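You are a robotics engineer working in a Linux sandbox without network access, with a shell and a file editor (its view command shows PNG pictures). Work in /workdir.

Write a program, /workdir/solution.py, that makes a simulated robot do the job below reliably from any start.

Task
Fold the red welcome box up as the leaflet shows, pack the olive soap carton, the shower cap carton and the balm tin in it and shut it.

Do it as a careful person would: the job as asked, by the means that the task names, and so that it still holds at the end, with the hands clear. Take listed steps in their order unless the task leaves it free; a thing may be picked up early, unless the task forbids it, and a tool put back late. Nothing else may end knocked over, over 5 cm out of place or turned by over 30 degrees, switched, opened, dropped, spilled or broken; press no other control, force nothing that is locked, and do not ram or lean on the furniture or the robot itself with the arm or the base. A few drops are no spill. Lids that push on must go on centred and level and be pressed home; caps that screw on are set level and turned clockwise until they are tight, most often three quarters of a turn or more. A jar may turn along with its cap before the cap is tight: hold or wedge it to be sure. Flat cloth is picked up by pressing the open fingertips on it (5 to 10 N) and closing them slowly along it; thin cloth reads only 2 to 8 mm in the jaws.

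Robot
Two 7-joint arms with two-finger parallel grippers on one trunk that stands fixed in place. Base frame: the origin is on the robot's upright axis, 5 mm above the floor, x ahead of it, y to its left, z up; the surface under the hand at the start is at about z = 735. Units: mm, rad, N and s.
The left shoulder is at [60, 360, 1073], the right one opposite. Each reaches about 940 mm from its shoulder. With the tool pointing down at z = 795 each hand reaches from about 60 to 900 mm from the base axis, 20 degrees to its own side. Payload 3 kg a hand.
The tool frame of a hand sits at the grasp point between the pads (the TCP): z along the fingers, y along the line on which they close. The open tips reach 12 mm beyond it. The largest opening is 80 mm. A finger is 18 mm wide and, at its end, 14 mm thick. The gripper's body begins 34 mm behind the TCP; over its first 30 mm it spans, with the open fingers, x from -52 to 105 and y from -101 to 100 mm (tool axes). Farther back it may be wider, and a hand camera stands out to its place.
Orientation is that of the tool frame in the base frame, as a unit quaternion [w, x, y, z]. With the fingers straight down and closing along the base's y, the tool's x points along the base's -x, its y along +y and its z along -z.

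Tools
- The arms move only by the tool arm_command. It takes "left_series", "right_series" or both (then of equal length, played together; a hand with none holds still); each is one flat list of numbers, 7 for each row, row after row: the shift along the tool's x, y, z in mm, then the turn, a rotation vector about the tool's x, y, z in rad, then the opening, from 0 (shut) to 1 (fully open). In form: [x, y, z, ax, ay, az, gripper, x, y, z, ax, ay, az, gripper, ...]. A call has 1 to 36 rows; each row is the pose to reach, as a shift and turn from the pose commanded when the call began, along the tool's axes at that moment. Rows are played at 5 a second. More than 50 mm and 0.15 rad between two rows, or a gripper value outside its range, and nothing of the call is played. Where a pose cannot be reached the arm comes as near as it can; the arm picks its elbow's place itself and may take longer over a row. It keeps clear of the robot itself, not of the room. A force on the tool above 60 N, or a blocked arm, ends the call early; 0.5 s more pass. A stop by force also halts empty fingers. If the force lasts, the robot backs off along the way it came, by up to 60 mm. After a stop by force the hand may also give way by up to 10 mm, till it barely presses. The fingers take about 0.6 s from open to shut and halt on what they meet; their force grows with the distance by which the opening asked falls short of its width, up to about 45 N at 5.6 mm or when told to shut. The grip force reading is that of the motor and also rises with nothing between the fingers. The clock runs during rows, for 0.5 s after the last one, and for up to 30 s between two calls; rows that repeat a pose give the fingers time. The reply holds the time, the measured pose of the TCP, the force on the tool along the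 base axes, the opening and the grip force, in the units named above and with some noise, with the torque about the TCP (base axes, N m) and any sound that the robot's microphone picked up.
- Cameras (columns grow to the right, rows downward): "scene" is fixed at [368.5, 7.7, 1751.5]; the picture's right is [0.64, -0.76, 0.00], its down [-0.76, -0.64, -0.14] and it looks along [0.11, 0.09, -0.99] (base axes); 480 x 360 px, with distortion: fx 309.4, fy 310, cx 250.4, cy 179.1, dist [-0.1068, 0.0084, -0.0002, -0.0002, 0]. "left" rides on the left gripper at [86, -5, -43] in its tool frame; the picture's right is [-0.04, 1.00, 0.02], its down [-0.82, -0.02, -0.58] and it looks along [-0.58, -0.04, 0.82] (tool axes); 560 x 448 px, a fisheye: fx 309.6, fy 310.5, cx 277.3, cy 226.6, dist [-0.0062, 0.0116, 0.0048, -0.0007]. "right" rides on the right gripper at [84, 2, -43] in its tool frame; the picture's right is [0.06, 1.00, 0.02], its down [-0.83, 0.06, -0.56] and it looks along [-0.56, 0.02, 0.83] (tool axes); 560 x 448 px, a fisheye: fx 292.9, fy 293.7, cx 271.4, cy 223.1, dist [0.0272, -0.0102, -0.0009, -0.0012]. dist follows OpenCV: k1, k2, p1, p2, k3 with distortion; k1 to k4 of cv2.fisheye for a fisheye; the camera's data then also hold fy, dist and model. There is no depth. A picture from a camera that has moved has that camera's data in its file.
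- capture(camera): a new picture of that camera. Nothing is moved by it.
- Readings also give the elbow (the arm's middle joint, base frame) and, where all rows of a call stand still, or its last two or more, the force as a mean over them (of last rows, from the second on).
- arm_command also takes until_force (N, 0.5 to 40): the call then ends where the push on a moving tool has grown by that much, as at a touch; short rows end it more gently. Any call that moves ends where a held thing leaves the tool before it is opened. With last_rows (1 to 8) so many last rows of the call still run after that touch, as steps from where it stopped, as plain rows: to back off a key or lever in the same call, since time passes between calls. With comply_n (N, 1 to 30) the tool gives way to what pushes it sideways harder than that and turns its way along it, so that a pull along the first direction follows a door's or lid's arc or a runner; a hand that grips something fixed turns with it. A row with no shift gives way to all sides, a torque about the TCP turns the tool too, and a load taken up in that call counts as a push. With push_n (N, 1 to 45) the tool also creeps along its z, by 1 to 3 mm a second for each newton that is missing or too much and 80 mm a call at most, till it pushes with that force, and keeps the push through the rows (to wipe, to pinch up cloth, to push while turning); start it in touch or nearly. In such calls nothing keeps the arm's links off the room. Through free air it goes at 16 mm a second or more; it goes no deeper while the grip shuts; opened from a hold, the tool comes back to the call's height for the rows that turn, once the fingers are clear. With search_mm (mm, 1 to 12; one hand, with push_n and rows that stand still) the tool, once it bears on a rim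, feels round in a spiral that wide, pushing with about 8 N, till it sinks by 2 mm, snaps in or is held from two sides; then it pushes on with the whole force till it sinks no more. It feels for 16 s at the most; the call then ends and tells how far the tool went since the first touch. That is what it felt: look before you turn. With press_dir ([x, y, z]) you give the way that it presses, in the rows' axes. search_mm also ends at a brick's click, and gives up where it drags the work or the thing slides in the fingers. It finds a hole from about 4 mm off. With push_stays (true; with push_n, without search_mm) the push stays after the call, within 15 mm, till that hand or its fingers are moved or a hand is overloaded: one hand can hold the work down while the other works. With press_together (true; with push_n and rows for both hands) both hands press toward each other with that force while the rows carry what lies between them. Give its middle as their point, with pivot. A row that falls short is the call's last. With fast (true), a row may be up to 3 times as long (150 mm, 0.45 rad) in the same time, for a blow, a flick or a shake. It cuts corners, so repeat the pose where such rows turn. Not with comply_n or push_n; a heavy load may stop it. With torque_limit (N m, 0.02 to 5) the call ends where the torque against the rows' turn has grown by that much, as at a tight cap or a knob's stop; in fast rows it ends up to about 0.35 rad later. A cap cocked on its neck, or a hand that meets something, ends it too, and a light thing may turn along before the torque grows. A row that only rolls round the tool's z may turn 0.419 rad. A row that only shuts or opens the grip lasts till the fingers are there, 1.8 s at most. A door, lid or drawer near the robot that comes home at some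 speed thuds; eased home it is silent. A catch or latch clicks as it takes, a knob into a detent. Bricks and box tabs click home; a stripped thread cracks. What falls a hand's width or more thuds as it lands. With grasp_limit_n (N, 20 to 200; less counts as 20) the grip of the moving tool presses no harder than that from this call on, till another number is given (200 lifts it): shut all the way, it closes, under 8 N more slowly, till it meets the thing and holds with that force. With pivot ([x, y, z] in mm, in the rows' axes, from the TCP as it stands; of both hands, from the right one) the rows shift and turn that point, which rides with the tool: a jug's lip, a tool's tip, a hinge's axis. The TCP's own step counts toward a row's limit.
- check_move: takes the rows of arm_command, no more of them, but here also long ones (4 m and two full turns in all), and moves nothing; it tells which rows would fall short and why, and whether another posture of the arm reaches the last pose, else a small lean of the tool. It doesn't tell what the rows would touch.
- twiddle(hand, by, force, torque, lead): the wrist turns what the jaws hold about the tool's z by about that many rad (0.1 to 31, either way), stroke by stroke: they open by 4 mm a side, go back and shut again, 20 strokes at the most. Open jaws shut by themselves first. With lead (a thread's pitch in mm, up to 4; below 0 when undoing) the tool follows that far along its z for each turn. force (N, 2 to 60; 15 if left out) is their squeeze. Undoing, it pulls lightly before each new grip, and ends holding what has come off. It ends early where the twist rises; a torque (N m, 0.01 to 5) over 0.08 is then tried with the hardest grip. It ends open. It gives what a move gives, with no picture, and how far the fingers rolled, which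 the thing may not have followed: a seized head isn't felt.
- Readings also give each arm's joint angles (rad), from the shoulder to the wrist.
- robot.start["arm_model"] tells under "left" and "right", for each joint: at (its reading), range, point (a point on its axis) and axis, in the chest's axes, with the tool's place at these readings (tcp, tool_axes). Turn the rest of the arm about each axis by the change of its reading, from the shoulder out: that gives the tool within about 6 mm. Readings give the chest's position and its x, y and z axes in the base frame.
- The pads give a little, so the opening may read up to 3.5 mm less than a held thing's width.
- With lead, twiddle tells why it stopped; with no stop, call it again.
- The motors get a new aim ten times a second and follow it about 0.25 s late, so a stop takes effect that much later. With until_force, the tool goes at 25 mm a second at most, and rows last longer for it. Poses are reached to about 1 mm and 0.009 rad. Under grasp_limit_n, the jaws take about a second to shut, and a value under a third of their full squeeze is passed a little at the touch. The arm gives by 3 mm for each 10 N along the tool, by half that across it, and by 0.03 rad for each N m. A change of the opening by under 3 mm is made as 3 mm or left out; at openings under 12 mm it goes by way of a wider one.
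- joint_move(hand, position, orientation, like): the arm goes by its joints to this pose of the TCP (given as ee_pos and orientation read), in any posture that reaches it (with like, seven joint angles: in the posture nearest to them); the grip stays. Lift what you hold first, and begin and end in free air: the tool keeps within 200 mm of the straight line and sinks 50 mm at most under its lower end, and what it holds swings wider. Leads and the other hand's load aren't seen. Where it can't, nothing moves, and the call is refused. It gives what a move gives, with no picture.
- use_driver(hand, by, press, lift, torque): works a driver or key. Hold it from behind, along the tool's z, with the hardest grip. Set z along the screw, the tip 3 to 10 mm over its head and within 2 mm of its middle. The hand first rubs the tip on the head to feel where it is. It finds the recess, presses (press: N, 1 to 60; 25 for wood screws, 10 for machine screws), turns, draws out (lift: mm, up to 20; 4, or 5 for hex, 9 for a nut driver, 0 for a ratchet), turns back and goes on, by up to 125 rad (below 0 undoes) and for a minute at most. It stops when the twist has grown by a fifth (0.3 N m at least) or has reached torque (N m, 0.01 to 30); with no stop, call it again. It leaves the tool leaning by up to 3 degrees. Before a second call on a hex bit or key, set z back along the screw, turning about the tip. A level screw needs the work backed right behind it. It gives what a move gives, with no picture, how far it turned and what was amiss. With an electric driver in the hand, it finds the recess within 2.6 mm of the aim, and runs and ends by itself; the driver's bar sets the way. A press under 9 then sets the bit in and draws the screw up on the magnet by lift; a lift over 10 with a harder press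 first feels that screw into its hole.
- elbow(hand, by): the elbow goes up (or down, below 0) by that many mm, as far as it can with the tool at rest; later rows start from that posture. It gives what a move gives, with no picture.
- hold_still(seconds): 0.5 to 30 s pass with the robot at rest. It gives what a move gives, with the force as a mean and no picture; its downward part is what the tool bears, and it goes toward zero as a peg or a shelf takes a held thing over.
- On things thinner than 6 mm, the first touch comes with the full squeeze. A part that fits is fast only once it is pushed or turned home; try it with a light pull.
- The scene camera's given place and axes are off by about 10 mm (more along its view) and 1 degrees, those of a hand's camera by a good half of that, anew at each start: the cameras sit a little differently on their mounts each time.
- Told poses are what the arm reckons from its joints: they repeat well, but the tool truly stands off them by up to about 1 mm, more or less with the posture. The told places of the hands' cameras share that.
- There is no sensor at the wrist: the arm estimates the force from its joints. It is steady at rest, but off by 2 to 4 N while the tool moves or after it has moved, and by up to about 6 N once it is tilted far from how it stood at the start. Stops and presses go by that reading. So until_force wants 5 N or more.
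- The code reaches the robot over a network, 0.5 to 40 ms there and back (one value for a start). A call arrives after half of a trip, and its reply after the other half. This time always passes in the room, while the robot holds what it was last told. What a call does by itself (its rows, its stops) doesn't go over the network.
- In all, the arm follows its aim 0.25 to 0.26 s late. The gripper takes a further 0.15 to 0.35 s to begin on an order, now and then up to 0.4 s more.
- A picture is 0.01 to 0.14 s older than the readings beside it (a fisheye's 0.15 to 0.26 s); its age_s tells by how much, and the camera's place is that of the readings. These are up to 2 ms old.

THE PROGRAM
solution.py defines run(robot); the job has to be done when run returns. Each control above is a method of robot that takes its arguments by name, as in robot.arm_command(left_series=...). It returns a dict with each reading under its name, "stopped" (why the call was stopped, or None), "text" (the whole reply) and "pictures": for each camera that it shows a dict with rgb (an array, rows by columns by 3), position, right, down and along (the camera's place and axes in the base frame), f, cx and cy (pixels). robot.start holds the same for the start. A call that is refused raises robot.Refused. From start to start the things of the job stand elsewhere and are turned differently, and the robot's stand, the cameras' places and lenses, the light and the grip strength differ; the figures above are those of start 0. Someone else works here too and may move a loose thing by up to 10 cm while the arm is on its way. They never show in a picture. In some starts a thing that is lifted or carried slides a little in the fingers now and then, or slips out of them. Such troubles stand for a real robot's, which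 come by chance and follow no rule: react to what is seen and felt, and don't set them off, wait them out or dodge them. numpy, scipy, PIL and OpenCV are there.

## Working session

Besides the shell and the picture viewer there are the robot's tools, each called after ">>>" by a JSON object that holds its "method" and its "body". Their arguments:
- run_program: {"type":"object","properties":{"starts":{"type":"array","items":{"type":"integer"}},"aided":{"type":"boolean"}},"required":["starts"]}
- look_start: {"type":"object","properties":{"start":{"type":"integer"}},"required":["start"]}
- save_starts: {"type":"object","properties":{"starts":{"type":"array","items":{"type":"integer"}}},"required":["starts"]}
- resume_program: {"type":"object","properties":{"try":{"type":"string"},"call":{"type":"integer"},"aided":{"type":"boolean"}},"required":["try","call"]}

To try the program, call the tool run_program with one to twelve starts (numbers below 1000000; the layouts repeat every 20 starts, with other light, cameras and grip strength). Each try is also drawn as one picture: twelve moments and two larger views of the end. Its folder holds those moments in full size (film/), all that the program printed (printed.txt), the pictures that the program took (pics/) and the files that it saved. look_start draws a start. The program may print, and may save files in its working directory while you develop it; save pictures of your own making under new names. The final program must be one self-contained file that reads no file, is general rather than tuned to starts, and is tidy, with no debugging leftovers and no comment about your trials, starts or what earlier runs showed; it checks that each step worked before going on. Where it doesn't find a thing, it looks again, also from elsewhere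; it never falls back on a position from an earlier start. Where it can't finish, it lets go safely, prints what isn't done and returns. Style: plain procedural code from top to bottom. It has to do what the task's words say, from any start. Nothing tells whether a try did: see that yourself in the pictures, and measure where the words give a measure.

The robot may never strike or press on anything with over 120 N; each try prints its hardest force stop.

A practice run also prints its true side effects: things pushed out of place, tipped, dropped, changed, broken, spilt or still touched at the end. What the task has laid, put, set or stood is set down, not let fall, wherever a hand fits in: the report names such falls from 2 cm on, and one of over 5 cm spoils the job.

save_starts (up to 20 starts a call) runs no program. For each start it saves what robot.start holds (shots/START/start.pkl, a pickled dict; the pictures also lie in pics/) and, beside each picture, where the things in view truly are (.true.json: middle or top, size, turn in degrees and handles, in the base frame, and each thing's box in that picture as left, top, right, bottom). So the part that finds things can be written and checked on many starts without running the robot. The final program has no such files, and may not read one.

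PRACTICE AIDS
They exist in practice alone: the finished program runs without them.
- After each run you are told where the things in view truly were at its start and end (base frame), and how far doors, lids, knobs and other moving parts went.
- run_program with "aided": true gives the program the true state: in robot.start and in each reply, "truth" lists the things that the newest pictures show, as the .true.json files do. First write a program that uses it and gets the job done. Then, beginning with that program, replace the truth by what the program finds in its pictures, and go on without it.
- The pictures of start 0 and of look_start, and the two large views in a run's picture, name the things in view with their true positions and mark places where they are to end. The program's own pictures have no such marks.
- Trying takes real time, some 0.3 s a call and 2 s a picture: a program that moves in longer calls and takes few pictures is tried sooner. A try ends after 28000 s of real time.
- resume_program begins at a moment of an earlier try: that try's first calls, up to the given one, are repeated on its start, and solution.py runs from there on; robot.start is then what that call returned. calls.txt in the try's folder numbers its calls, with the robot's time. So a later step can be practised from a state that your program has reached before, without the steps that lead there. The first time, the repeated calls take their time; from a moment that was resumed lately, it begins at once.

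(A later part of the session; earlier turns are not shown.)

View /workdir/tmp/scenes0.png

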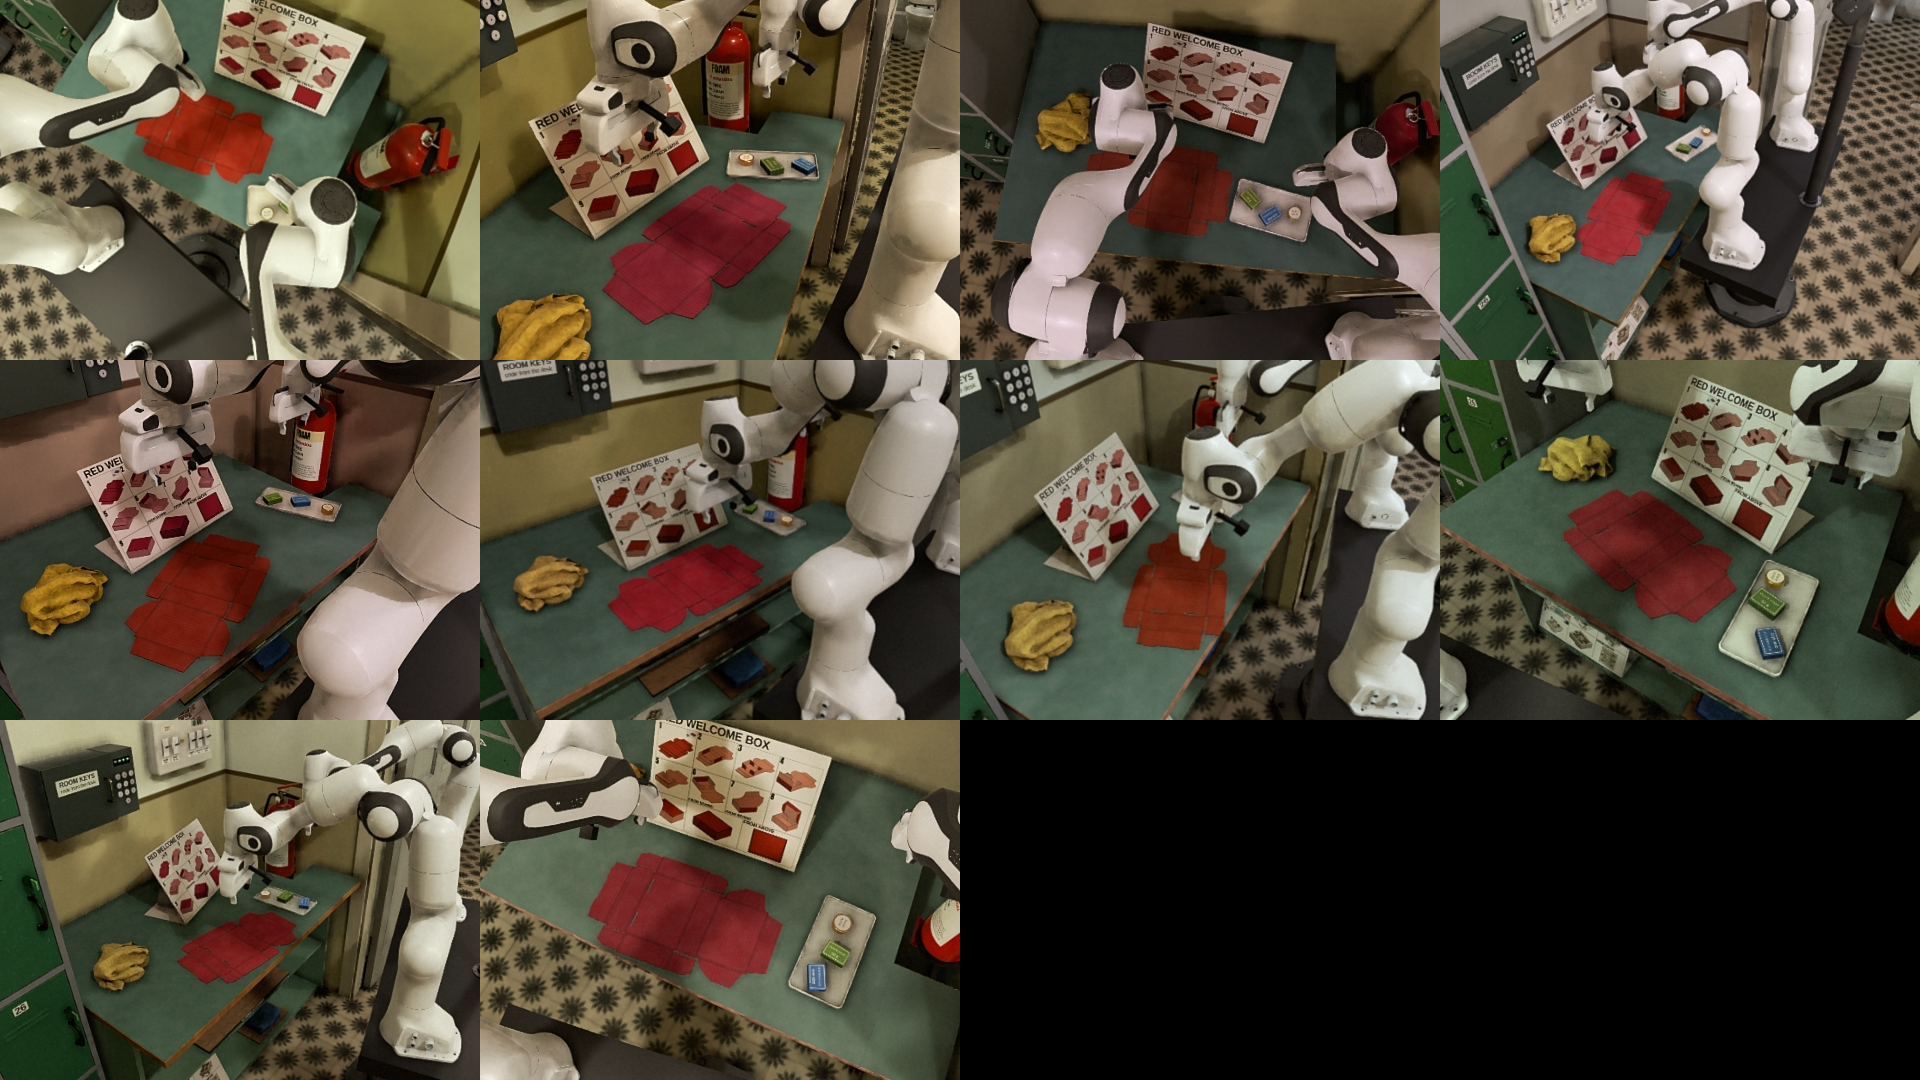

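View /workdir/tmp/scenes1.png

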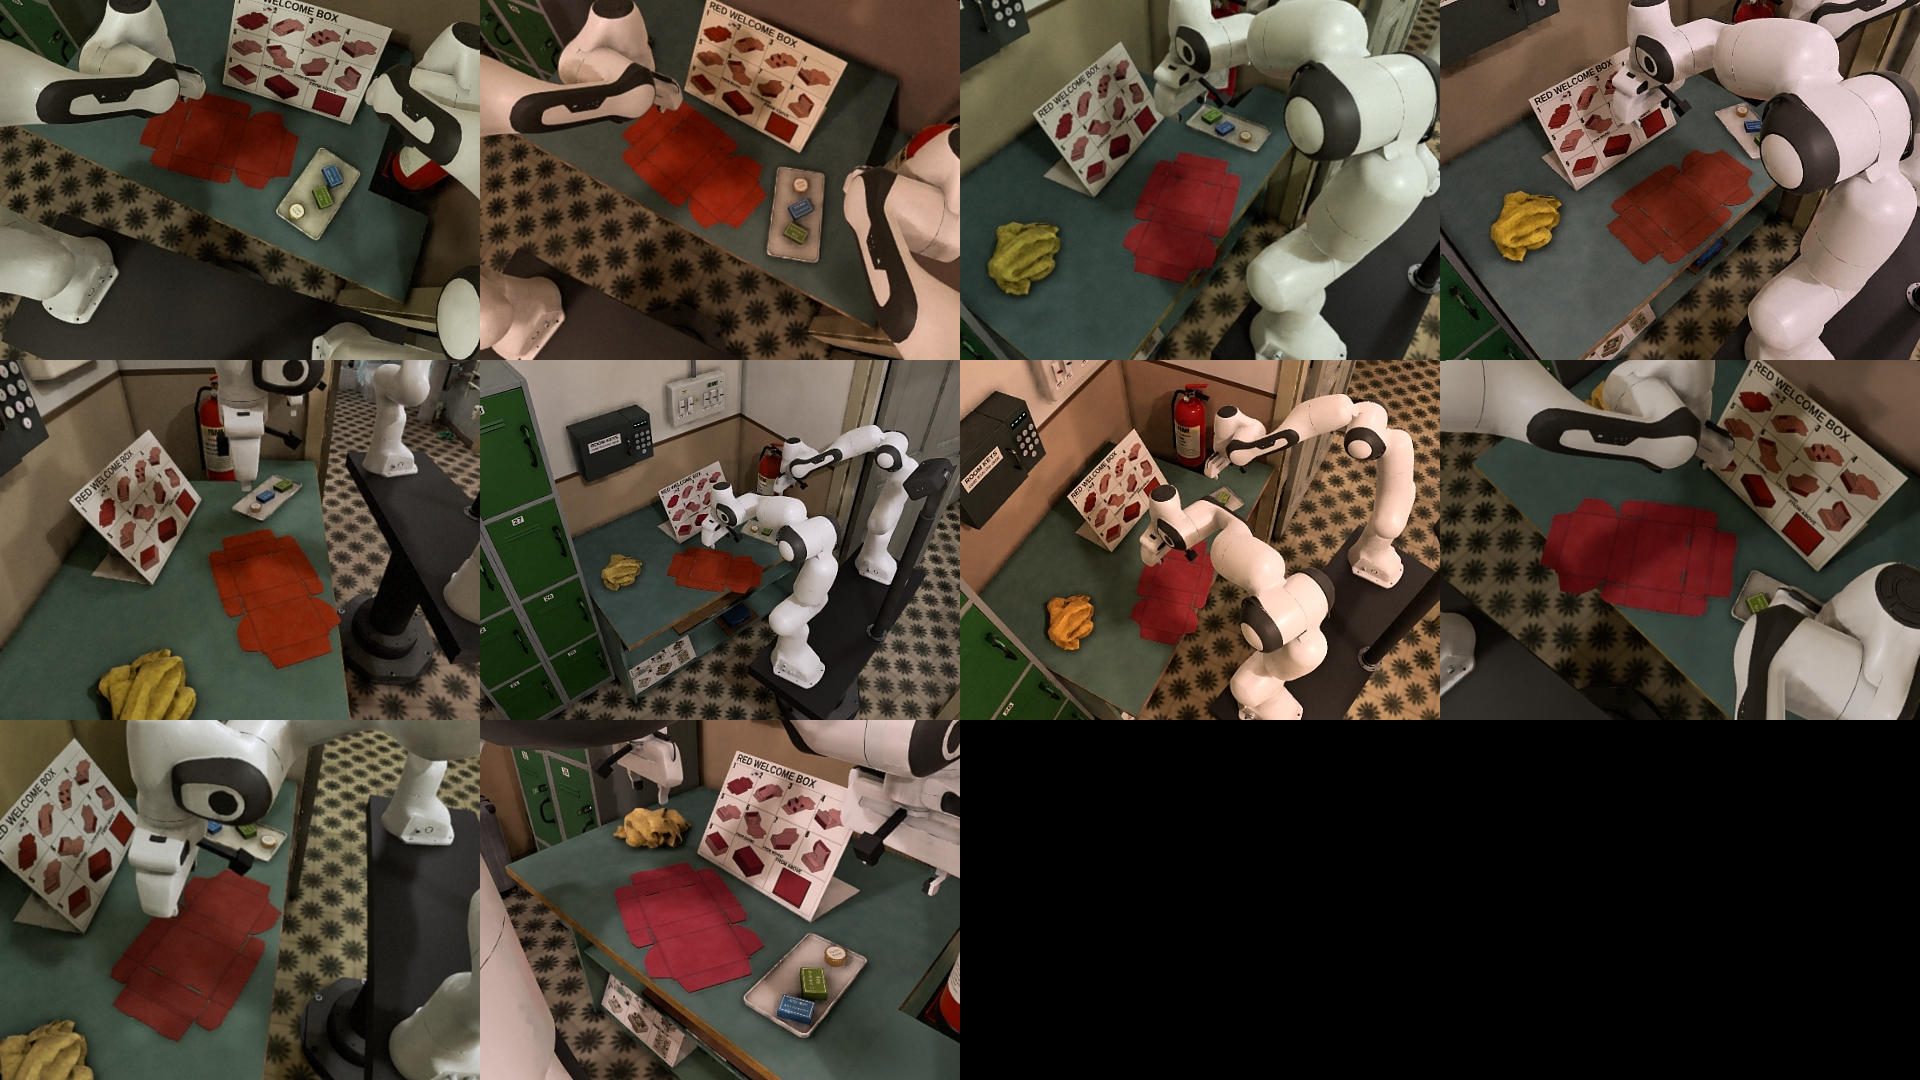

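```bash
cd /workdir; python3 -c "import mujoco; print(mujoco.__version__)"; python3 -c "
import json,pickle
for i in range(20):
    d=pickle.load(open(f'shots/{i}/start.pkl','rb'))
    print(i,d['left_ee_pos'],d['left_orientation'],d['right_ee_pos'],d['right_orientation'],d['chest position'],[(c,p['rgb'].shape,p['f'],p['model'] if 'model' in p else None) for c,p in d['pictures'].items()])
T={}
i=1
for c in ['scene','left','right']:
    for t in json.load(open(f'shots/{i}/pics/000_{c}.true.json'))['things']: T[t['name']]=t
for n in T: print(T[n])
"
```

```text
3.10.0
0 [530.7, 378.0, 1026.8] [0.0, -0.001, 1.0, -0.001] [480.3, -70.5, 1025.5] [0.0, 0.0, 1.0, 0.0] [-0.1, -0.1, 1073.0] [('scene', (360, 480, 3), 309.4, 'radial'), ('right', (448, 560, 3), 292.9, 'fisheye'), ('left', (448, 560, 3), 309.6, 'fisheye')]
1 [574.8, 380.4, 996.4] [-0.001, 0.001, 1.0, 0.0] [481.3, -59.1, 971.0] [0.0, 0.0, 1.0, 0.0] [0.0, 0.0, 1073.1] [('scene', (360, 480, 3), 415.5, 'radial'), ('right', (448, 560, 3), 293.9, 'fisheye'), ('left', (448, 560, 3), 298.7, 'fisheye')]
2 [664.6, 216.0, 1010.3] [0.0, 0.0, 1.0, 0.0] [478.4, -264.5, 1001.5] [0.0, 0.001, 1.0, 0.0] [-0.0, 0.0, 1073.1] [('scene', (360, 480, 3), 447.3, 'radial'), ('right', (448, 560, 3), 289.9, 'fisheye'), ('left', (448, 560, 3), 307.8, 'fisheye')]
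3 [557.7, 294.0, 1003.2] [0.0, 0.0, 1.0, 0.0] [613.3, -155.3, 1072.7] [0.0, 0.0, 1.0, 0.0] [0.1, -0.2, 1073.0] [('scene', (360, 480, 3), 434.2, 'radial'), ('right', (448, 560, 3), 306.8, 'fisheye'), ('left', (448, 560, 3), 317.1, 'fisheye')]
4 [533.8, 314.0, 1081.6] [0.0, 0.0, 1.0, 0.0] [613.8, -191.1, 1023.5] [0.0, 0.0, 1.0, 0.0] [-0.1, -0.1, 1073.0] [('scene', (360, 480, 3), 359.0, 'radial'), ('right', (448, 560, 3), 311.2, 'fisheye'), ('left', (448, 560, 3), 305.3, 'fisheye')]
5 [483.4, 251.0, 988.8] [0.0, 0.0, 1.0, 0.0] [606.5, -334.4, 1038.4] [0.001, 0.0, 1.0, 0.0] [0.2, 0.0, 1072.8] [('scene', (360, 480, 3), 429.9, 'radial'), ('right', (448, 560, 3), 298.4, 'fisheye'), ('left', (448, 560, 3), 324.3, 'fisheye')]
6 [485.5, 263.0, 981.4] [0.0, -0.001, 1.0, 0.0] [540.3, -187.1, 1047.2] [0.0, -0.001, 1.0, 0.0] [0.0, -0.2, 1073.0] [('scene', (360, 480, 3), 425.6, 'radial'), ('right', (448, 560, 3), 316.8, 'fisheye'), ('left', (448, 560, 3), 312.0, 'fisheye')]
7 [596.5, 323.8, 1056.6] [0.0, 0.001, 1.0, 0.0] [654.8, -224.7, 980.4] [0.0, 0.001, 1.0, 0.0] [-0.1, -0.0, 1072.9] [('scene', (360, 480, 3), 412.3, 'radial'), ('right', (448, 560, 3), 315.3, 'fisheye'), ('left', (448, 560, 3), 297.5, 'fisheye')]
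8 [619.9, 247.5, 1011.9] [0.0, -0.001, 1.0, 0.0] [529.1, -206.2, 1071.9] [0.0, 0.0, 1.0, 0.0] [0.1, -0.0, 1072.8] [('scene', (360, 480, 3), 442.9, 'radial'), ('right', (448, 560, 3), 295.0, 'fisheye'), ('left', (448, 560, 3), 290.7, 'fisheye')]
9 [564.0, 305.6, 1002.6] [0.0, 0.0, 1.0, 0.0] [591.9, -310.9, 1050.1] [-0.001, -0.001, 1.0, 0.0] [-0.1, 0.2, 1072.9] [('scene', (360, 480, 3), 422.6, 'radial'), ('right', (448, 560, 3), 293.7, 'fisheye'), ('left', (448, 560, 3), 325.1, 'fisheye')]
10 [494.0, 248.7, 976.4] [0.0, -0.001, 1.0, 0.0] [595.9, -297.1, 982.0] [0.0, 0.0, 1.0, 0.0] [-0.2, -0.0, 1073.0] [('scene', (360, 480, 3), 349.8, 'radial'), ('right', (448, 560, 3), 297.0, 'fisheye'), ('left', (448, 560, 3), 318.7, 'fisheye')]
11 [601.7, 262.3, 1003.9] [0.0, 0.0, 1.0, 0.0] [554.1, -318.5, 1041.3] [-0.001, 0.0, 1.0, 0.0] [0.1, 0.0, 1073.1] [('scene', (360, 480, 3), 360.5, 'radial'), ('right', (448, 560, 3), 301.2, 'fisheye'), ('left', (448, 560, 3), 307.9, 'fisheye')]
12 [489.8, 166.5, 1077.5] [0.0, -0.001, 1.0, 0.0] [540.3, -224.8, 1025.4] [0.0, -0.001, 1.0, 0.0] [-0.0, 0.1, 1073.2] [('scene', (360, 480, 3), 434.2, 'radial'), ('right', (448, 560, 3), 295.4, 'fisheye'), ('left', (448, 560, 3), 313.0, 'fisheye')]
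13 [570.3, 213.4, 1076.3] [-0.001, -0.001, 1.0, 0.0] [461.3, -283.2, 1011.0] [0.0, 0.002, 1.0, 0.0] [-0.1, -0.3, 1073.0] [('scene', (360, 480, 3), 429.9, 'radial'), ('right', (448, 560, 3), 305.6, 'fisheye'), ('left', (448, 560, 3), 312.1, 'fisheye')]
14 [627.5, 252.0, 1072.3] [0.0, 0.0, 1.0, 0.0] [467.7, -234.3, 1041.4] [0.0, 0.001, 1.0, 0.0] [-0.2, 0.0, 1073.2] [('scene', (360, 480, 3), 323.0, 'radial'), ('right', (448, 560, 3), 306.4, 'fisheye'), ('left', (448, 560, 3), 320.8, 'fisheye')]
15 [522.6, 253.6, 1053.2] [0.0, 0.0, 1.0, 0.0] [550.9, -284.4, 1011.8] [0.001, 0.001, 1.0, 0.0] [0.1, 0.0, 1073.1] [('scene', (360, 480, 3), 434.2, 'radial'), ('right', (448, 560, 3), 296.9, 'fisheye'), ('left', (448, 560, 3), 311.8, 'fisheye')]
16 [523.2, 261.3, 1063.1] [0.0, 0.0, 1.0, 0.0] [661.1, -186.5, 975.4] [-0.001, 0.0, 1.0, 0.0] [0.3, 0.1, 1072.9] [('scene', (360, 480, 3), 442.9, 'radial'), ('right', (448, 560, 3), 309.0, 'fisheye'), ('left', (448, 560, 3), 293.0, 'fisheye')]
17 [658.1, 124.3, 971.5] [-0.001, 0.0, 1.0, 0.0] [454.9, -276.5, 1026.8] [0.0, 0.0, 1.0, 0.0] [0.1, 0.0, 1073.1] [('scene', (360, 480, 3), 429.9, 'radial'), ('right', (448, 560, 3), 311.3, 'fisheye'), ('left', (448, 560, 3), 303.3, 'fisheye')]
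18 [543.2, 301.9, 1047.4] [0.0, -0.001, 1.0, 0.0] [592.4, -266.6, 1067.7] [0.0, 0.0, 1.0, 0.0] [-0.0, -0.1, 1072.9] [('scene', (360, 480, 3), 409.6, 'radial'), ('right', (448, 560, 3), 311.5, 'fisheye'), ('left', (448, 560, 3), 310.6, 'fisheye')]
19 [503.3, 204.3, 1044.6] [0.0, 0.001, 1.0, 0.0] [589.2, -303.6, 1061.8] [0.0, 0.0, 1.0, 0.0] [-0.1, 0.1, 1073.0] [('scene', (360, 480, 3), 442.2, 'radial'), ('right', (448, 560, 3), 298.7, 'fisheye'), ('left', (448, 560, 3), 306.1, 'fisheye')]
{'name': 'red welcome box', 'centre': [469.0, 268.0, 738.0], 'size': [173.0, 133.0, 3.0], 'yaw': -10.0, 'tilt': 0, 'foot_top_z': [737.0, 740.0], 'box': [435, 23, 583, 198]}
{'name': 'olive soap carton', 'centre': [461.0, -18.0, 751.0], 'size': [64.0, 44.0, 20.0], 'yaw': -38.0, 'tilt': 0, 'foot_top_z': [741.0, 760.0], 'box': [263, 64, 349, 149]}
{'name': 'red welcome box inside', 'top': [469.0, 270.0, 740.0], 'size': [146.0, 96.0], 'yaw': -10.0}
{'name': 'shower cap carton', 'centre': [384.0, -62.0, 750.0], 'size': [60.0, 40.0, 18.0], 'yaw': -19.0, 'tilt': 0, 'foot_top_z': [741.0, 759.0], 'box': [215, -19, 286, 64]}
{'name': 'balm tin', 'centre': [541.0, -16.0, 749.0], 'size': [45.0, 45.0, 17.0], 'yaw': -73.0, 'tilt': 0, 'foot_top_z': [741.0, 758.0], 'box': [282, 159, 326, 204]}
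{'name': 'toiletries tray', 'centre': [468.0, -37.0, 743.0], 'size': [131.0, 253.0, 11.0], 'yaw': -66.0, 'tilt': 0, 'foot_top_z': [737.0, 748.0], 'box': [135, -35, 380, 230]}
{'name': 'red welcome box right back ear', 'centre': [595.0, 339.0, 738.0], 'handles': [[595.0, 362.0, 738.0]], 'moves': 'turns', 'axis': [0.99, -0.17, 0.0], 'pivot': [591.0, 311.0, 738.0], 'now': 0.0, 'shut_open': [90.0, 0.0], 'box': [502, 191, 536, 219]}
{'name': 'red welcome box right lid wing', 'centre': [600.0, 430.0, 738.0], 'handles': [[618.0, 440.0, 738.0]], 'moves': 'turns', 'axis': [-0.17, -0.99, 0.0], 'pivot': [580.0, 431.0, 738.0], 'now': 0.0, 'shut_open': [90.0, 0.0], 'box': [534, 194, 566, 220]}
{'name': 'red welcome box back wall', 'centre': [485.0, 359.0, 738.0], 'moves': 'turns', 'axis': [0.99, -0.17, 0.0], 'pivot': [480.0, 334.0, 738.0], 'now': -0.0, 'shut_open': [90.0, 0.0], 'box': [499, 62, 596, 202]}
{'name': 'red welcome box lid', 'centre': [500.0, 445.0, 738.0], 'moves': 'turns', 'axis': [0.99, -0.17, 0.0], 'pivot': [489.0, 384.0, 738.0], 'now': -0.0, 'shut_open': [90.0, 0.0], 'box': [519, 78, 617, 207]}
{'name': 'red welcome box right side', 'centre': [580.0, 249.0, 738.0], 'moves': 'turns', 'axis': [-0.17, -0.99, 0.0], 'pivot': [554.0, 253.0, 738.0], 'now': -0.0, 'shut_open': [90.0, 0.0], 'box': [443, 175, 518, 218]}
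{'name': 'red welcome box inner wall', 'centre': [444.0, 121.0, 738.0], 'handles': [[441.0, 104.0, 738.0]], 'moves': 'turns', 'axis': [-0.99, 0.17, 0.0], 'pivot': [448.0, 145.0, 738.0], 'now': -0.0, 'shut_open': [90.0, 0.0], 'box': [371, 1, 500, 174]}
{'name': 'red welcome box lid flap', 'centre': [514.0, 526.0, 738.0], 'handles': [[516.0, 540.0, 738.0]], 'moves': 'turns', 'axis': [0.99, -0.17, 0.0], 'pivot': [510.0, 505.0, 738.0], 'now': 0.0, 'shut_open': [90.0, 0.0], 'box': [557, 108, 618, 205]}
{'name': 'box leaflet', 'centre': [766.0, 214.0, 870.0], 'size': [420.0, 193.0, 265.0], 'yaw': -98.0, 'tilt': 0, 'foot_top_z': [737.0, 1002.0], 'box': [298, 240, 570, 468]}
{'name': 'red welcome box wall top', 'centre': [448.0, 149.0, 738.0], 'moves': 'turns', 'axis': [-0.99, 0.17, 0.0], 'pivot': [449.0, 152.0, 738.0], 'now': -0.0, 'shut_open': [90.0, 0.0], 'box': [403, 11, 505, 174]}
{'name': 'red welcome box left lid wing', 'centre': [401.0, 465.0, 738.0], 'handles': [[387.0, 479.0, 738.0]], 'moves': 'turns', 'axis': [0.17, 0.99, 0.0], 'pivot': [419.0, 459.0, 738.0], 'now': 0.0, 'shut_open': [90.0, 0.0], 'box': [574, 73, 612, 126]}
```

```bash
cd /workdir; cat > dev/lib0.py <<'EOF'
import numpy as np, cv2, pickle, time
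from scipy.spatial.transform import Rotation as Rot

def quat_R(q):
    return Rot.from_quat([q[1], q[2], q[3], q[0]]).as_matrix()
def R_quat(R):
    x, y, z, w = Rot.from_matrix(R).as_quat()
    return [float(w), float(x), float(y), float(z)]
def rot(axis, deg):
    a = np.array(axis, float)
    return Rot.from_rotvec(a / np.linalg.norm(a) * np.radians(deg)).as_matrix()
DOWN = np.diag([-1.0, 1.0, -1.0])
S = {}
def init(robot):
    S['robot'] = robot
    S['last'] = robot.start
    for h in ('left', 'right'):
        S[h] = [np.array(robot.start[h + '_ee_pos'], float), quat_R(robot.start[h + '_orientation']), robot.start[h + '_gripper_width'] / 80]
def goto(h, p, R, g=None, step=40, turn=0.13, **kw):
    p0, R0, g0 = S[h]
    g = g0 if g is None else g
    g = min(1, max(0, g))
    p = np.array(p, float)
    rv = Rot.from_matrix(R0.T @ R).as_rotvec()
    n = int(max(1, np.ceil(np.linalg.norm(p - p0) / step), np.ceil(np.linalg.norm(rv) / turn)))
    path = [(p0 + (p - p0) * k / n, R0 @ Rot.from_rotvec(rv * k / n).as_matrix()) for k in range(1, n + 1)]
    for i in range(0, n, 36):
        pa, Ra, _ = S[h]
        rows = []
        for q, Q in path[i:i + 36]:
            rows += list(Ra.T @ (q - pa)) + list(Rot.from_matrix(Ra.T @ Q).as_rotvec()) + [g]
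        r = S['robot'].arm_command(**{h + '_series': [float(x) for x in rows]}, **kw)
        S[h] = [q, Q, g]
        S['last'] = r
        if r['stopped']:
            S[h] = [np.array(r[h + '_ee_pos']), quat_R(r[h + '_orientation']), g]
            break
    return r
EOF
cat > dev/e1.py <<'EOF'
def run(robot):
    init(robot)
    print([a for a in dir(robot) if not a.startswith('_')])
    c = np.array([766., 214., 870.])
    yaw = -8
    Z = rot([0,0,1], yaw)
    R = Z @ rot([0,1,0], -22) @ DOWN
    camoff = np.array([86,-5,-43.]); along = np.array([-.58,-.04,.82])
    first=True
    for dist, dy, up in [(300,0,0),(200,110,60),(200,0,60),(200,-110,60),(200,110,-40),(200,0,-40),(200,-110,-40)]:
        tgt = c + Z @ np.array([-25+up*0.45, dy, up*0.89])
        cam = tgt - R @ along * dist
        t0=time.time()
        r = goto('left', cam - R @ camoff, R)
        if first:
            print(r['text']); print(r.keys(), r['pictures'].keys()); first=False
        t1=time.time()
        r = robot.capture(camera='left')
        print(t1-t0, time.time()-t1, r['t'])
    R = rot([0,0,1],-10) @ rot([0,1,0], 35) @ DOWN
    for x,y,z in [(478,320,1060),(455,180,920),(495,430,920),(478,300,920)]:
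        r = goto('left', np.array([x,y,z]) - R @ camoff, R)
        r = robot.capture(camera='left')
        print(r['text'])
        if z>1000:
            for t in r['truth']: print(t)
EOF
cat dev/lib0.py dev/e1.py > solution.py
```

```text
(no output)
```

>>> {"method": "run_program", "body": {"starts": [1], "aided": true}}

```text
start 1: the program crashed; ended at 2 s after 2 calls; force stops 0; side effects: none; picture: runs/002_start1/film.png
truly, at the start (base frame, mm): red welcome box middle [469.0, 268.0, 738.0], turned -10.0 degrees; olive soap carton middle [461.0, -18.0, 751.0], turned -38.0 degrees; red welcome box inside top [469.0, 270.0, 740.0], turned -10.0 degrees; shower cap carton middle [384.0, -62.0, 750.0], turned -19.0 degrees; balm tin middle [541.0, -16.0, 749.0], turned -73.0 degrees; toiletries tray middle [468.0, -37.0, 743.0], turned -66.0 degrees; red welcome box right back ear middle [595.0, 339.0, 738.0], turned to 0.0 degrees (shut 90.0, open 0.0); red welcome box right lid wing middle [600.0, 430.0, 738.0], turned to 0.0 degrees (shut 90.0, open 0.0); red welcome box back wall middle [485.0, 359.0, 738.0], turned to -0.0 degrees (shut 90.0, open 0.0); red welcome box lid middle [500.0, 445.0, 738.0], turned to -0.0 degrees (shut 90.0, open 0.0); red welcome box right side middle [580.0, 249.0, 738.0], turned to -0.0 degrees (shut 90.0, open 0.0); red welcome box inner wall middle [444.0, 121.0, 738.0], turned to -0.0 degrees (shut 90.0, open 0.0); red welcome box lid flap middle [514.0, 526.0, 738.0], turned to 0.0 degrees (shut 90.0, open 0.0); box leaflet middle [766.0, 214.0, 870.0], turned -98.0 degrees; red welcome box wall top middle [448.0, 149.0, 738.0], turned to -0.0 degrees (shut 90.0, open 0.0); red welcome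 box left lid wing middle [401.0, 465.0, 738.0], turned to 0.0 degrees (shut 90.0, open 0.0)
truly, at the end (base frame, mm): red welcome box middle [469.0, 268.0, 738.0], turned -10.0 degrees; olive soap carton middle [461.0, -18.0, 751.0], turned -38.0 degrees; red welcome box inside top [469.0, 270.0, 740.0], turned -10.0 degrees; shower cap carton middle [384.0, -62.0, 750.0], turned -19.0 degrees; balm tin middle [541.0, -16.0, 749.0], turned -73.0 degrees; toiletries tray middle [468.0, -37.0, 743.0], turned -66.0 degrees; box leaflet middle [766.0, 214.0, 870.0], turned -98.0 degrees; red welcome box right side middle [580.0, 249.0, 738.0], turned to -0.0 degrees (shut 90.0, open 0.0); red welcome box inner wall middle [444.0, 121.0, 738.0], turned to -0.0 degrees (shut 90.0, open 0.0); red welcome box right back ear middle [595.0, 339.0, 738.0], turned to 0.0 degrees (shut 90.0, open 0.0); red welcome box right front ear middle [564.0, 158.0, 738.0], turned to -0.0 degrees (shut 90.0, open 0.0); red welcome box wall top middle [448.0, 149.0, 738.0], turned to -0.0 degrees (shut 90.0, open 0.0); red welcome box back wall middle [485.0, 359.0, 738.0], turned to -0.0 degrees (shut 90.0, open 0.0); red welcome box front wall middle [453.0, 177.0, 738.0], turned to -0.0 degrees (shut 90.0, open 0.0); red welcome box right lid wing middle [600.0, 430.0, 738.0], turned to 0.0 degrees (shut 90.0, open 0.0); red welcome box lid middle [500.0, 445.0, 738.0], turned to -0.0 degrees (shut 90.0, open 0.0)
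truly, parts that move: red welcome box right back ear turns from 90 (shut) to 0 (open) degrees: 0 at the start, 0 to 0 on the way, 0 at the end; red welcome box right lid wing turns from 90 (shut) to 0 (open) degrees: 0 at the start, 0 to 0 on the way, 0 at the end; red welcome box back wall turns from 90 (shut) to 0 (open) degrees: -0 at the start, -0 to -0 on the way, -0 at the end; red welcome box lid turns from 90 (shut) to 0 (open) degrees: -0 at the start, -0 to -0 on the way, -0 at the end; red welcome box right side turns from 90 (shut) to 0 (open) degrees: -0 at the start, -0 to -0 on the way, -0 at the end; red welcome box inner wall turns from 90 (shut) to 0 (open) degrees: -0 at the start, -0 to -0 on the way, -0 at the end; red welcome box lid flap turns from 90 (shut) to 0 (open) degrees: 0 at the start, 0 to 0 on the way, 0 at the end; red welcome box wall top turns from 90 (shut) to 0 (open) degrees: -0 at the start, -0 to -0 on the way, -0 at the end
['Refused', 'start']
t: 1.6
left_ee_pos: [587.1, 255.9, 1025.6]
left_orientation: [0.192, 0.067, 0.979, -0.015]
left_contact_force: [-1.1, 2.2, -0.2]
left_wrist_torque: [-0.18, -0.3, -0.22]
left_gripper_width: 80.0
left_gripper_force: 0.0
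left_joint angles: [0.07, -0.112, 0.126, 2.464, -0.017, 0.401, 0.079]
left_elbow: [105.1, 346.0, 1396.0]
right_ee_pos: [481.3, -59.3, 971.0]
right_orientation: [0.0, 0.0, 1.0, 0.0]
right_contact_force: [-0.4, -1.4, 0.5]
right_wrist_torque: [0.15, -0.04, 0.02]
right_gripper_width: 80.0
right_gripper_force: 0.1
right_joint angles: [0.52, 0.044, 0.099, 2.295, -0.007, 0.803, 0.625]
right_elbow: [139.0, -305.2, 1384.9]
left joints allow a turn about the tool's z of: [3.84, -2.094]
chest position: [0.0, 0.0, 1073.1]
chest axes: [[1.0, 0.0, 0.0], [0.0, 1.0, 0.0], [0.0, 0.0, 1.0]]
dict_keys(['stopped', 'text', 't', 'left_ee_pos', 'left_orientation', 'left_contact_force', 'left_wrist_torque', 'left_gripper_width', 'left_gripper_force', 'left_joint angles', 'left_elbow', 'right_ee_pos', 'right_orientation', 'right_contact_force', 'right_wrist_torque', 'right_gripper_width', 'right_gripper_force', 'right_joint angles', 'right_elbow', "left joints allow a turn about the tool's z of", 'chest position', 'chest axes', 'truth', 'pictures']) dict_keys([])
Traceback (most recent call last):
  File "solution.py", line 57, in run
    print(t1-t0, time.time()-t1, r['t'])
                                 ~^^^^^
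KeyError: 't'
```

```bash
cd /workdir; sed -i "s/, r\['t'\])/, r.keys())/" dev/e1.py; cat dev/lib0.py dev/e1.py > solution.py
```

```text
(no output)
```

>>> {"method": "run_program", "body": {"starts": [1], "aided": true}}

```text
start 1: the program ran to its end; ended at 20 s after 22 calls; force stops 0; side effects: none; picture: runs/003_start1/film.png
truly, at the start (base frame, mm): red welcome box middle [469.0, 268.0, 738.0], turned -10.0 degrees; olive soap carton middle [461.0, -18.0, 751.0], turned -38.0 degrees; red welcome box inside top [469.0, 270.0, 740.0], turned -10.0 degrees; shower cap carton middle [384.0, -62.0, 750.0], turned -19.0 degrees; balm tin middle [541.0, -16.0, 749.0], turned -73.0 degrees; toiletries tray middle [468.0, -37.0, 743.0], turned -66.0 degrees; red welcome box right back ear middle [595.0, 339.0, 738.0], turned to 0.0 degrees (shut 90.0, open 0.0); red welcome box right lid wing middle [600.0, 430.0, 738.0], turned to 0.0 degrees (shut 90.0, open 0.0); red welcome box back wall middle [485.0, 359.0, 738.0], turned to -0.0 degrees (shut 90.0, open 0.0); red welcome box lid middle [500.0, 445.0, 738.0], turned to -0.0 degrees (shut 90.0, open 0.0); red welcome box right side middle [580.0, 249.0, 738.0], turned to -0.0 degrees (shut 90.0, open 0.0); red welcome box inner wall middle [444.0, 121.0, 738.0], turned to -0.0 degrees (shut 90.0, open 0.0); red welcome box lid flap middle [514.0, 526.0, 738.0], turned to 0.0 degrees (shut 90.0, open 0.0); box leaflet middle [766.0, 214.0, 870.0], turned -98.0 degrees; red welcome box wall top middle [448.0, 149.0, 738.0], turned to -0.0 degrees (shut 90.0, open 0.0); red welcome box left lid wing middle [401.0, 465.0, 738.0], turned to 0.0 degrees (shut 90.0, open 0.0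)
truly, at the end (base frame, mm): red welcome box middle [469.0, 268.0, 738.0], turned -10.0 degrees; olive soap carton middle [461.0, -18.0, 751.0], turned -38.0 degrees; red welcome box inside top [469.0, 270.0, 740.0], turned -10.0 degrees; shower cap carton middle [384.0, -62.0, 750.0], turned -19.0 degrees; balm tin middle [541.0, -16.0, 749.0], turned -73.0 degrees; red welcome box right side middle [580.0, 249.0, 738.0], turned to -0.0 degrees (shut 90.0, open 0.0); red welcome box back wall middle [485.0, 359.0, 738.0], turned to -0.0 degrees (shut 90.0, open 0.0); red welcome box right back ear middle [595.0, 339.0, 738.0], turned to 0.0 degrees (shut 90.0, open 0.0); red welcome box front wall middle [453.0, 177.0, 738.0], turned to -0.0 degrees (shut 90.0, open 0.0); red welcome box right front ear middle [564.0, 158.0, 738.0], turned to -0.0 degrees (shut 90.0, open 0.0); red welcome box lid middle [500.0, 445.0, 738.0], turned to -0.0 degrees (shut 90.0, open 0.0); red welcome box right lid wing middle [600.0, 430.0, 738.0], turned to 0.0 degrees (shut 90.0, open 0.0); red welcome box wall top middle [448.0, 149.0, 738.0], turned to -0.0 degrees (shut 90.0, open 0.0); red welcome box left side middle [359.0, 287.0, 738.0], turned to -0.0 degrees (shut 90.0, open 0.0); red welcome box left back ear middle [374.0, 377.0, 738.0], turned to 0.0 degrees (shut 90.0, open 0.0); red welcome box inner wall middle [444.0, 121.0, 738.0], turned to -0.0 degrees (shut 90.0, open 0.0)
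truly, parts that move: red welcome box right back ear turns from 90 (shut) to 0 (open) degrees: 0 at the start, 0 to 0 on the way, 0 at the end; red welcome box right lid wing turns from 90 (shut) to 0 (open) degrees: 0 at the start, 0 to 0 on the way, 0 at the end; red welcome box back wall turns from 90 (shut) to 0 (open) degrees: -0 at the start, -0 to -0 on the way, -0 at the end; red welcome box lid turns from 90 (shut) to 0 (open) degrees: -0 at the start, -0 to -0 on the way, -0 at the end; red welcome box right side turns from 90 (shut) to 0 (open) degrees: -0 at the start, -0 to -0 on the way, -0 at the end; red welcome box inner wall turns from 90 (shut) to 0 (open) degrees: -0 at the start, -0 to -0 on the way, -0 at the end; red welcome box lid flap turns from 90 (shut) to 0 (open) degrees: 0 at the start, 0 to 0 on the way, 0 at the end; red welcome box wall top turns from 90 (shut) to 0 (open) degrees: -0 at the start, -0 to -0 on the way, -0 at the end
arton', 'centre': [384.0, -62.0, 750.0], 'size': [60.0, 40.0, 18.0], 'yaw': -19.0, 'tilt': 0, 'foot_top_z': [741.0, 759.0]}
{'name': 'balm tin', 'centre': [541.0, -16.0, 749.0], 'size': [45.0, 45.0, 17.0], 'yaw': -73.0, 'tilt': 0, 'foot_top_z': [741.0, 758.0]}
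{'name': 'toiletries tray', 'centre': [468.0, -37.0, 743.0], 'size': [131.0, 253.0, 11.0], 'yaw': -66.0, 'tilt': 0, 'foot_top_z': [737.0, 748.0]}
{'name': 'red welcome box back wall', 'centre': [485.0, 359.0, 738.0], 'moves': 'turns', 'axis': [0.99, -0.17, 0.0], 'pivot': [480.0, 334.0, 738.0], 'now': -0.0, 'shut_open': [90.0, 0.0]}
{'name': 'red welcome box right back ear', 'centre': [595.0, 339.0, 738.0], 'handles': [[595.0, 362.0, 738.0]], 'moves': 'turns', 'axis': [0.99, -0.17, 0.0], 'pivot': [591.0, 311.0, 738.0], 'now': 0.0, 'shut_open': [90.0, 0.0]}
{'name': 'red welcome box right side', 'centre': [580.0, 249.0, 738.0], 'moves': 'turns', 'axis': [-0.17, -0.99, 0.0], 'pivot': [554.0, 253.0, 738.0], 'now': -0.0, 'shut_open': [90.0, 0.0]}
{'name': 'red welcome box lid', 'centre': [500.0, 445.0, 738.0], 'moves': 'turns', 'axis': [0.99, -0.17, 0.0], 'pivot': [489.0, 384.0, 738.0], 'now': -0.0, 'shut_open': [90.0, 0.0]}
{'name': 'red welcome box right lid wing', 'centre': [600.0, 430.0, 738.0], 'handles': [[618.0, 440.0, 738.0]], 'moves': 'turns', 'axis': [-0.17, -0.99, 0.0], 'pivot': [580.0, 431.0, 738.0], 'now': 0.0, 'shut_open': [90.0, 0.0]}
{'name': 'red welcome box front wall', 'centre': [453.0, 177.0, 738.0], 'moves': 'turns', 'axis': [-0.99, 0.17, 0.0], 'pivot': [458.0, 202.0, 738.0], 'now': -0.0, 'shut_open': [90.0, 0.0]}
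{'name': 'red welcome box left back ear', 'centre': [374.0, 377.0, 738.0], 'handles': [[388.0, 397.0, 738.0]], 'moves': 'turns', 'axis': [0.99, -0.17, 0.0], 'pivot': [369.0, 349.0, 738.0], 'now': 0.0, 'shut_open': [90.0, 0.0]}
{'name': 'red welcome box right front ear', 'centre': [564.0, 158.0, 738.0], 'handles': [[556.0, 136.0, 738.0]], 'moves': 'turns', 'axis': [-0.99, 0.17, 0.0], 'pivot': [569.0, 186.0, 738.0], 'now': -0.0, 'shut_open': [90.0, 0.0]}
{'name': 'red welcome box left side', 'centre': [359.0, 287.0, 738.0], 'moves': 'turns', 'axis': [0.17, 0.99, 0.0], 'pivot': [384.0, 283.0, 738.0], 'now': -0.0, 'shut_open': [90.0, 0.0]}
{'name': 'red welcome box inner wall', 'centre': [444.0, 121.0, 738.0], 'handles': [[441.0, 104.0, 738.0]], 'moves': 'turns', 'axis': [-0.99, 0.17, 0.0], 'pivot': [448.0, 145.0, 738.0], 'now': -0.0, 'shut_open': [90.0, 0.0]}
taken
taken
taken
```

```bash
cd /workdir; ls runs/003_start1 runs/003_start1/*; sed -n 22,34p runs/003_start1/printed.txt | cut -c1-250; cat runs/003_start1/calls.txt | head; python3 -c "
import cv2,glob,numpy as np
f=sorted(glob.glob('runs/003_start1/pics/*left.png'))
print(f)
ims=[cv2.rotate(cv2.imread(x),cv2.ROTATE_180) for x in f]
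cv2.imwrite('tmp/a.png',cv2.resize(ims[1],None,fx=2.5,fy=2.5,interpolation=cv2.INTER_CUBIC))
cv2.imwrite('tmp/b.png',np.vstack([np.hstack(ims[2:5]),np.hstack(ims[5:8])]))
cv2.imwrite('tmp/c.png',np.vstack([np.hstack(ims[8:10]),np.hstack(ims[10:12])]))
"
```

```text
runs/003_start1/calls.txt
runs/003_start1/film.png
runs/003_start1/printed.txt
runs/003_start1/solution.py

runs/003_start1:
calls.txt
film
film.png
pics
printed.txt
solution.py

runs/003_start1/film:
00_0s.png
01_0s.png
02_6s.png
03_6s.png
04_6s.png
05_12s.png
06_12s.png
07_19s.png
08_19s.png
09_19s.png
10_20s.png
11_20s.png

runs/003_start1/pics:
000_left.json
000_left.png
000_right.json
000_right.png
000_scene.json
000_scene.png
002_left.json
002_left.png
004_left.json
004_left.png
007_left.json
007_left.png
009_left.json
009_left.png
011_left.json
011_left.png
013_left.json
013_left.png
016_left.json
016_left.png
018_left.json
018_left.png
020_left.json
020_left.png
023_left.json
023_left.png
025_left.json
025_left.png
dict_keys(['stopped', 'text', 't', 'left_ee_pos', 'left_orientation', 'left_contact_force', 'left_wrist_torque', 'left_gripper_width', 'left_gripper_force', 'left_joint angles', 'left_elbow', 'right_ee_pos', 'right_orientation', 'right_contact_force'
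1.2221763134002686 0.8563187122344971 dict_keys(['stopped', 'text', 'taken', 'truth', 'pictures'])
1.1260490417480469 0.7196834087371826 dict_keys(['stopped', 'text', 'taken', 'truth', 'pictures'])
1.0170886516571045 0.8329856395721436 dict_keys(['stopped', 'text', 'taken', 'truth', 'pictures'])
0.705188512802124 0.6854825019836426 dict_keys(['stopped', 'text', 'taken', 'truth', 'pictures'])
1.1145026683807373 0.6924874782562256 dict_keys(['stopped', 'text', 'taken', 'truth', 'pictures'])
0.7351555824279785 0.6795382499694824 dict_keys(['stopped', 'text', 'taken', 'truth', 'pictures'])
0.6993756294250488 0.8005020618438721 dict_keys(['stopped', 'text', 'taken', 'truth', 'pictures'])
taken
{'name': 'red welcome box', 'centre': [469.0, 268.0, 738.0], 'size': [173.0, 133.0, 3.0], 'yaw': -10.0, 'tilt': 0, 'foot_top_z': [737.0, 740.0]}
{'name': 'olive soap carton', 'centre': [461.0, -18.0, 751.0], 'size': [64.0, 44.0, 20.0], 'yaw': -38.0, 'tilt': 0, 'foot_top_z': [741.0, 760.0]}
{'name': 'red welcome box inside', 'top': [469.0, 270.0, 740.0], 'size': [146.0, 96.0], 'yaw': -10.0}
{'name': 'shower cap carton', 'centre': [384.0, -62.0, 750.0], 'size': [60.0, 40.0, 18.0], 'yaw': -19.0, 'tilt': 0, 'foot_top_z': [741.0, 759.0]}
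1 2.1 s arm_command
2 2.1 s capture
3 4.2 s arm_command
4 4.2 s capture
5 6.1 s arm_command
6 6.1 s capture
7 7.4 s arm_command
8 7.4 s capture
9 9.5 s arm_command
10 9.5 s capture
['runs/003_start1/pics/000_left.png', 'runs/003_start1/pics/002_left.png', 'runs/003_start1/pics/004_left.png', 'runs/003_start1/pics/007_left.png', 'runs/003_start1/pics/009_left.png', 'runs/003_start1/pics/011_left.png', 'runs/003_start1/pics/013_left.png', 'runs/003_start1/pics/016_left.png', 'runs/003_start1/pics/018_left.png', 'runs/003_start1/pics/020_left.png', 'runs/003_start1/pics/023_left.png', 'runs/003_start1/pics/025_left.png']
```

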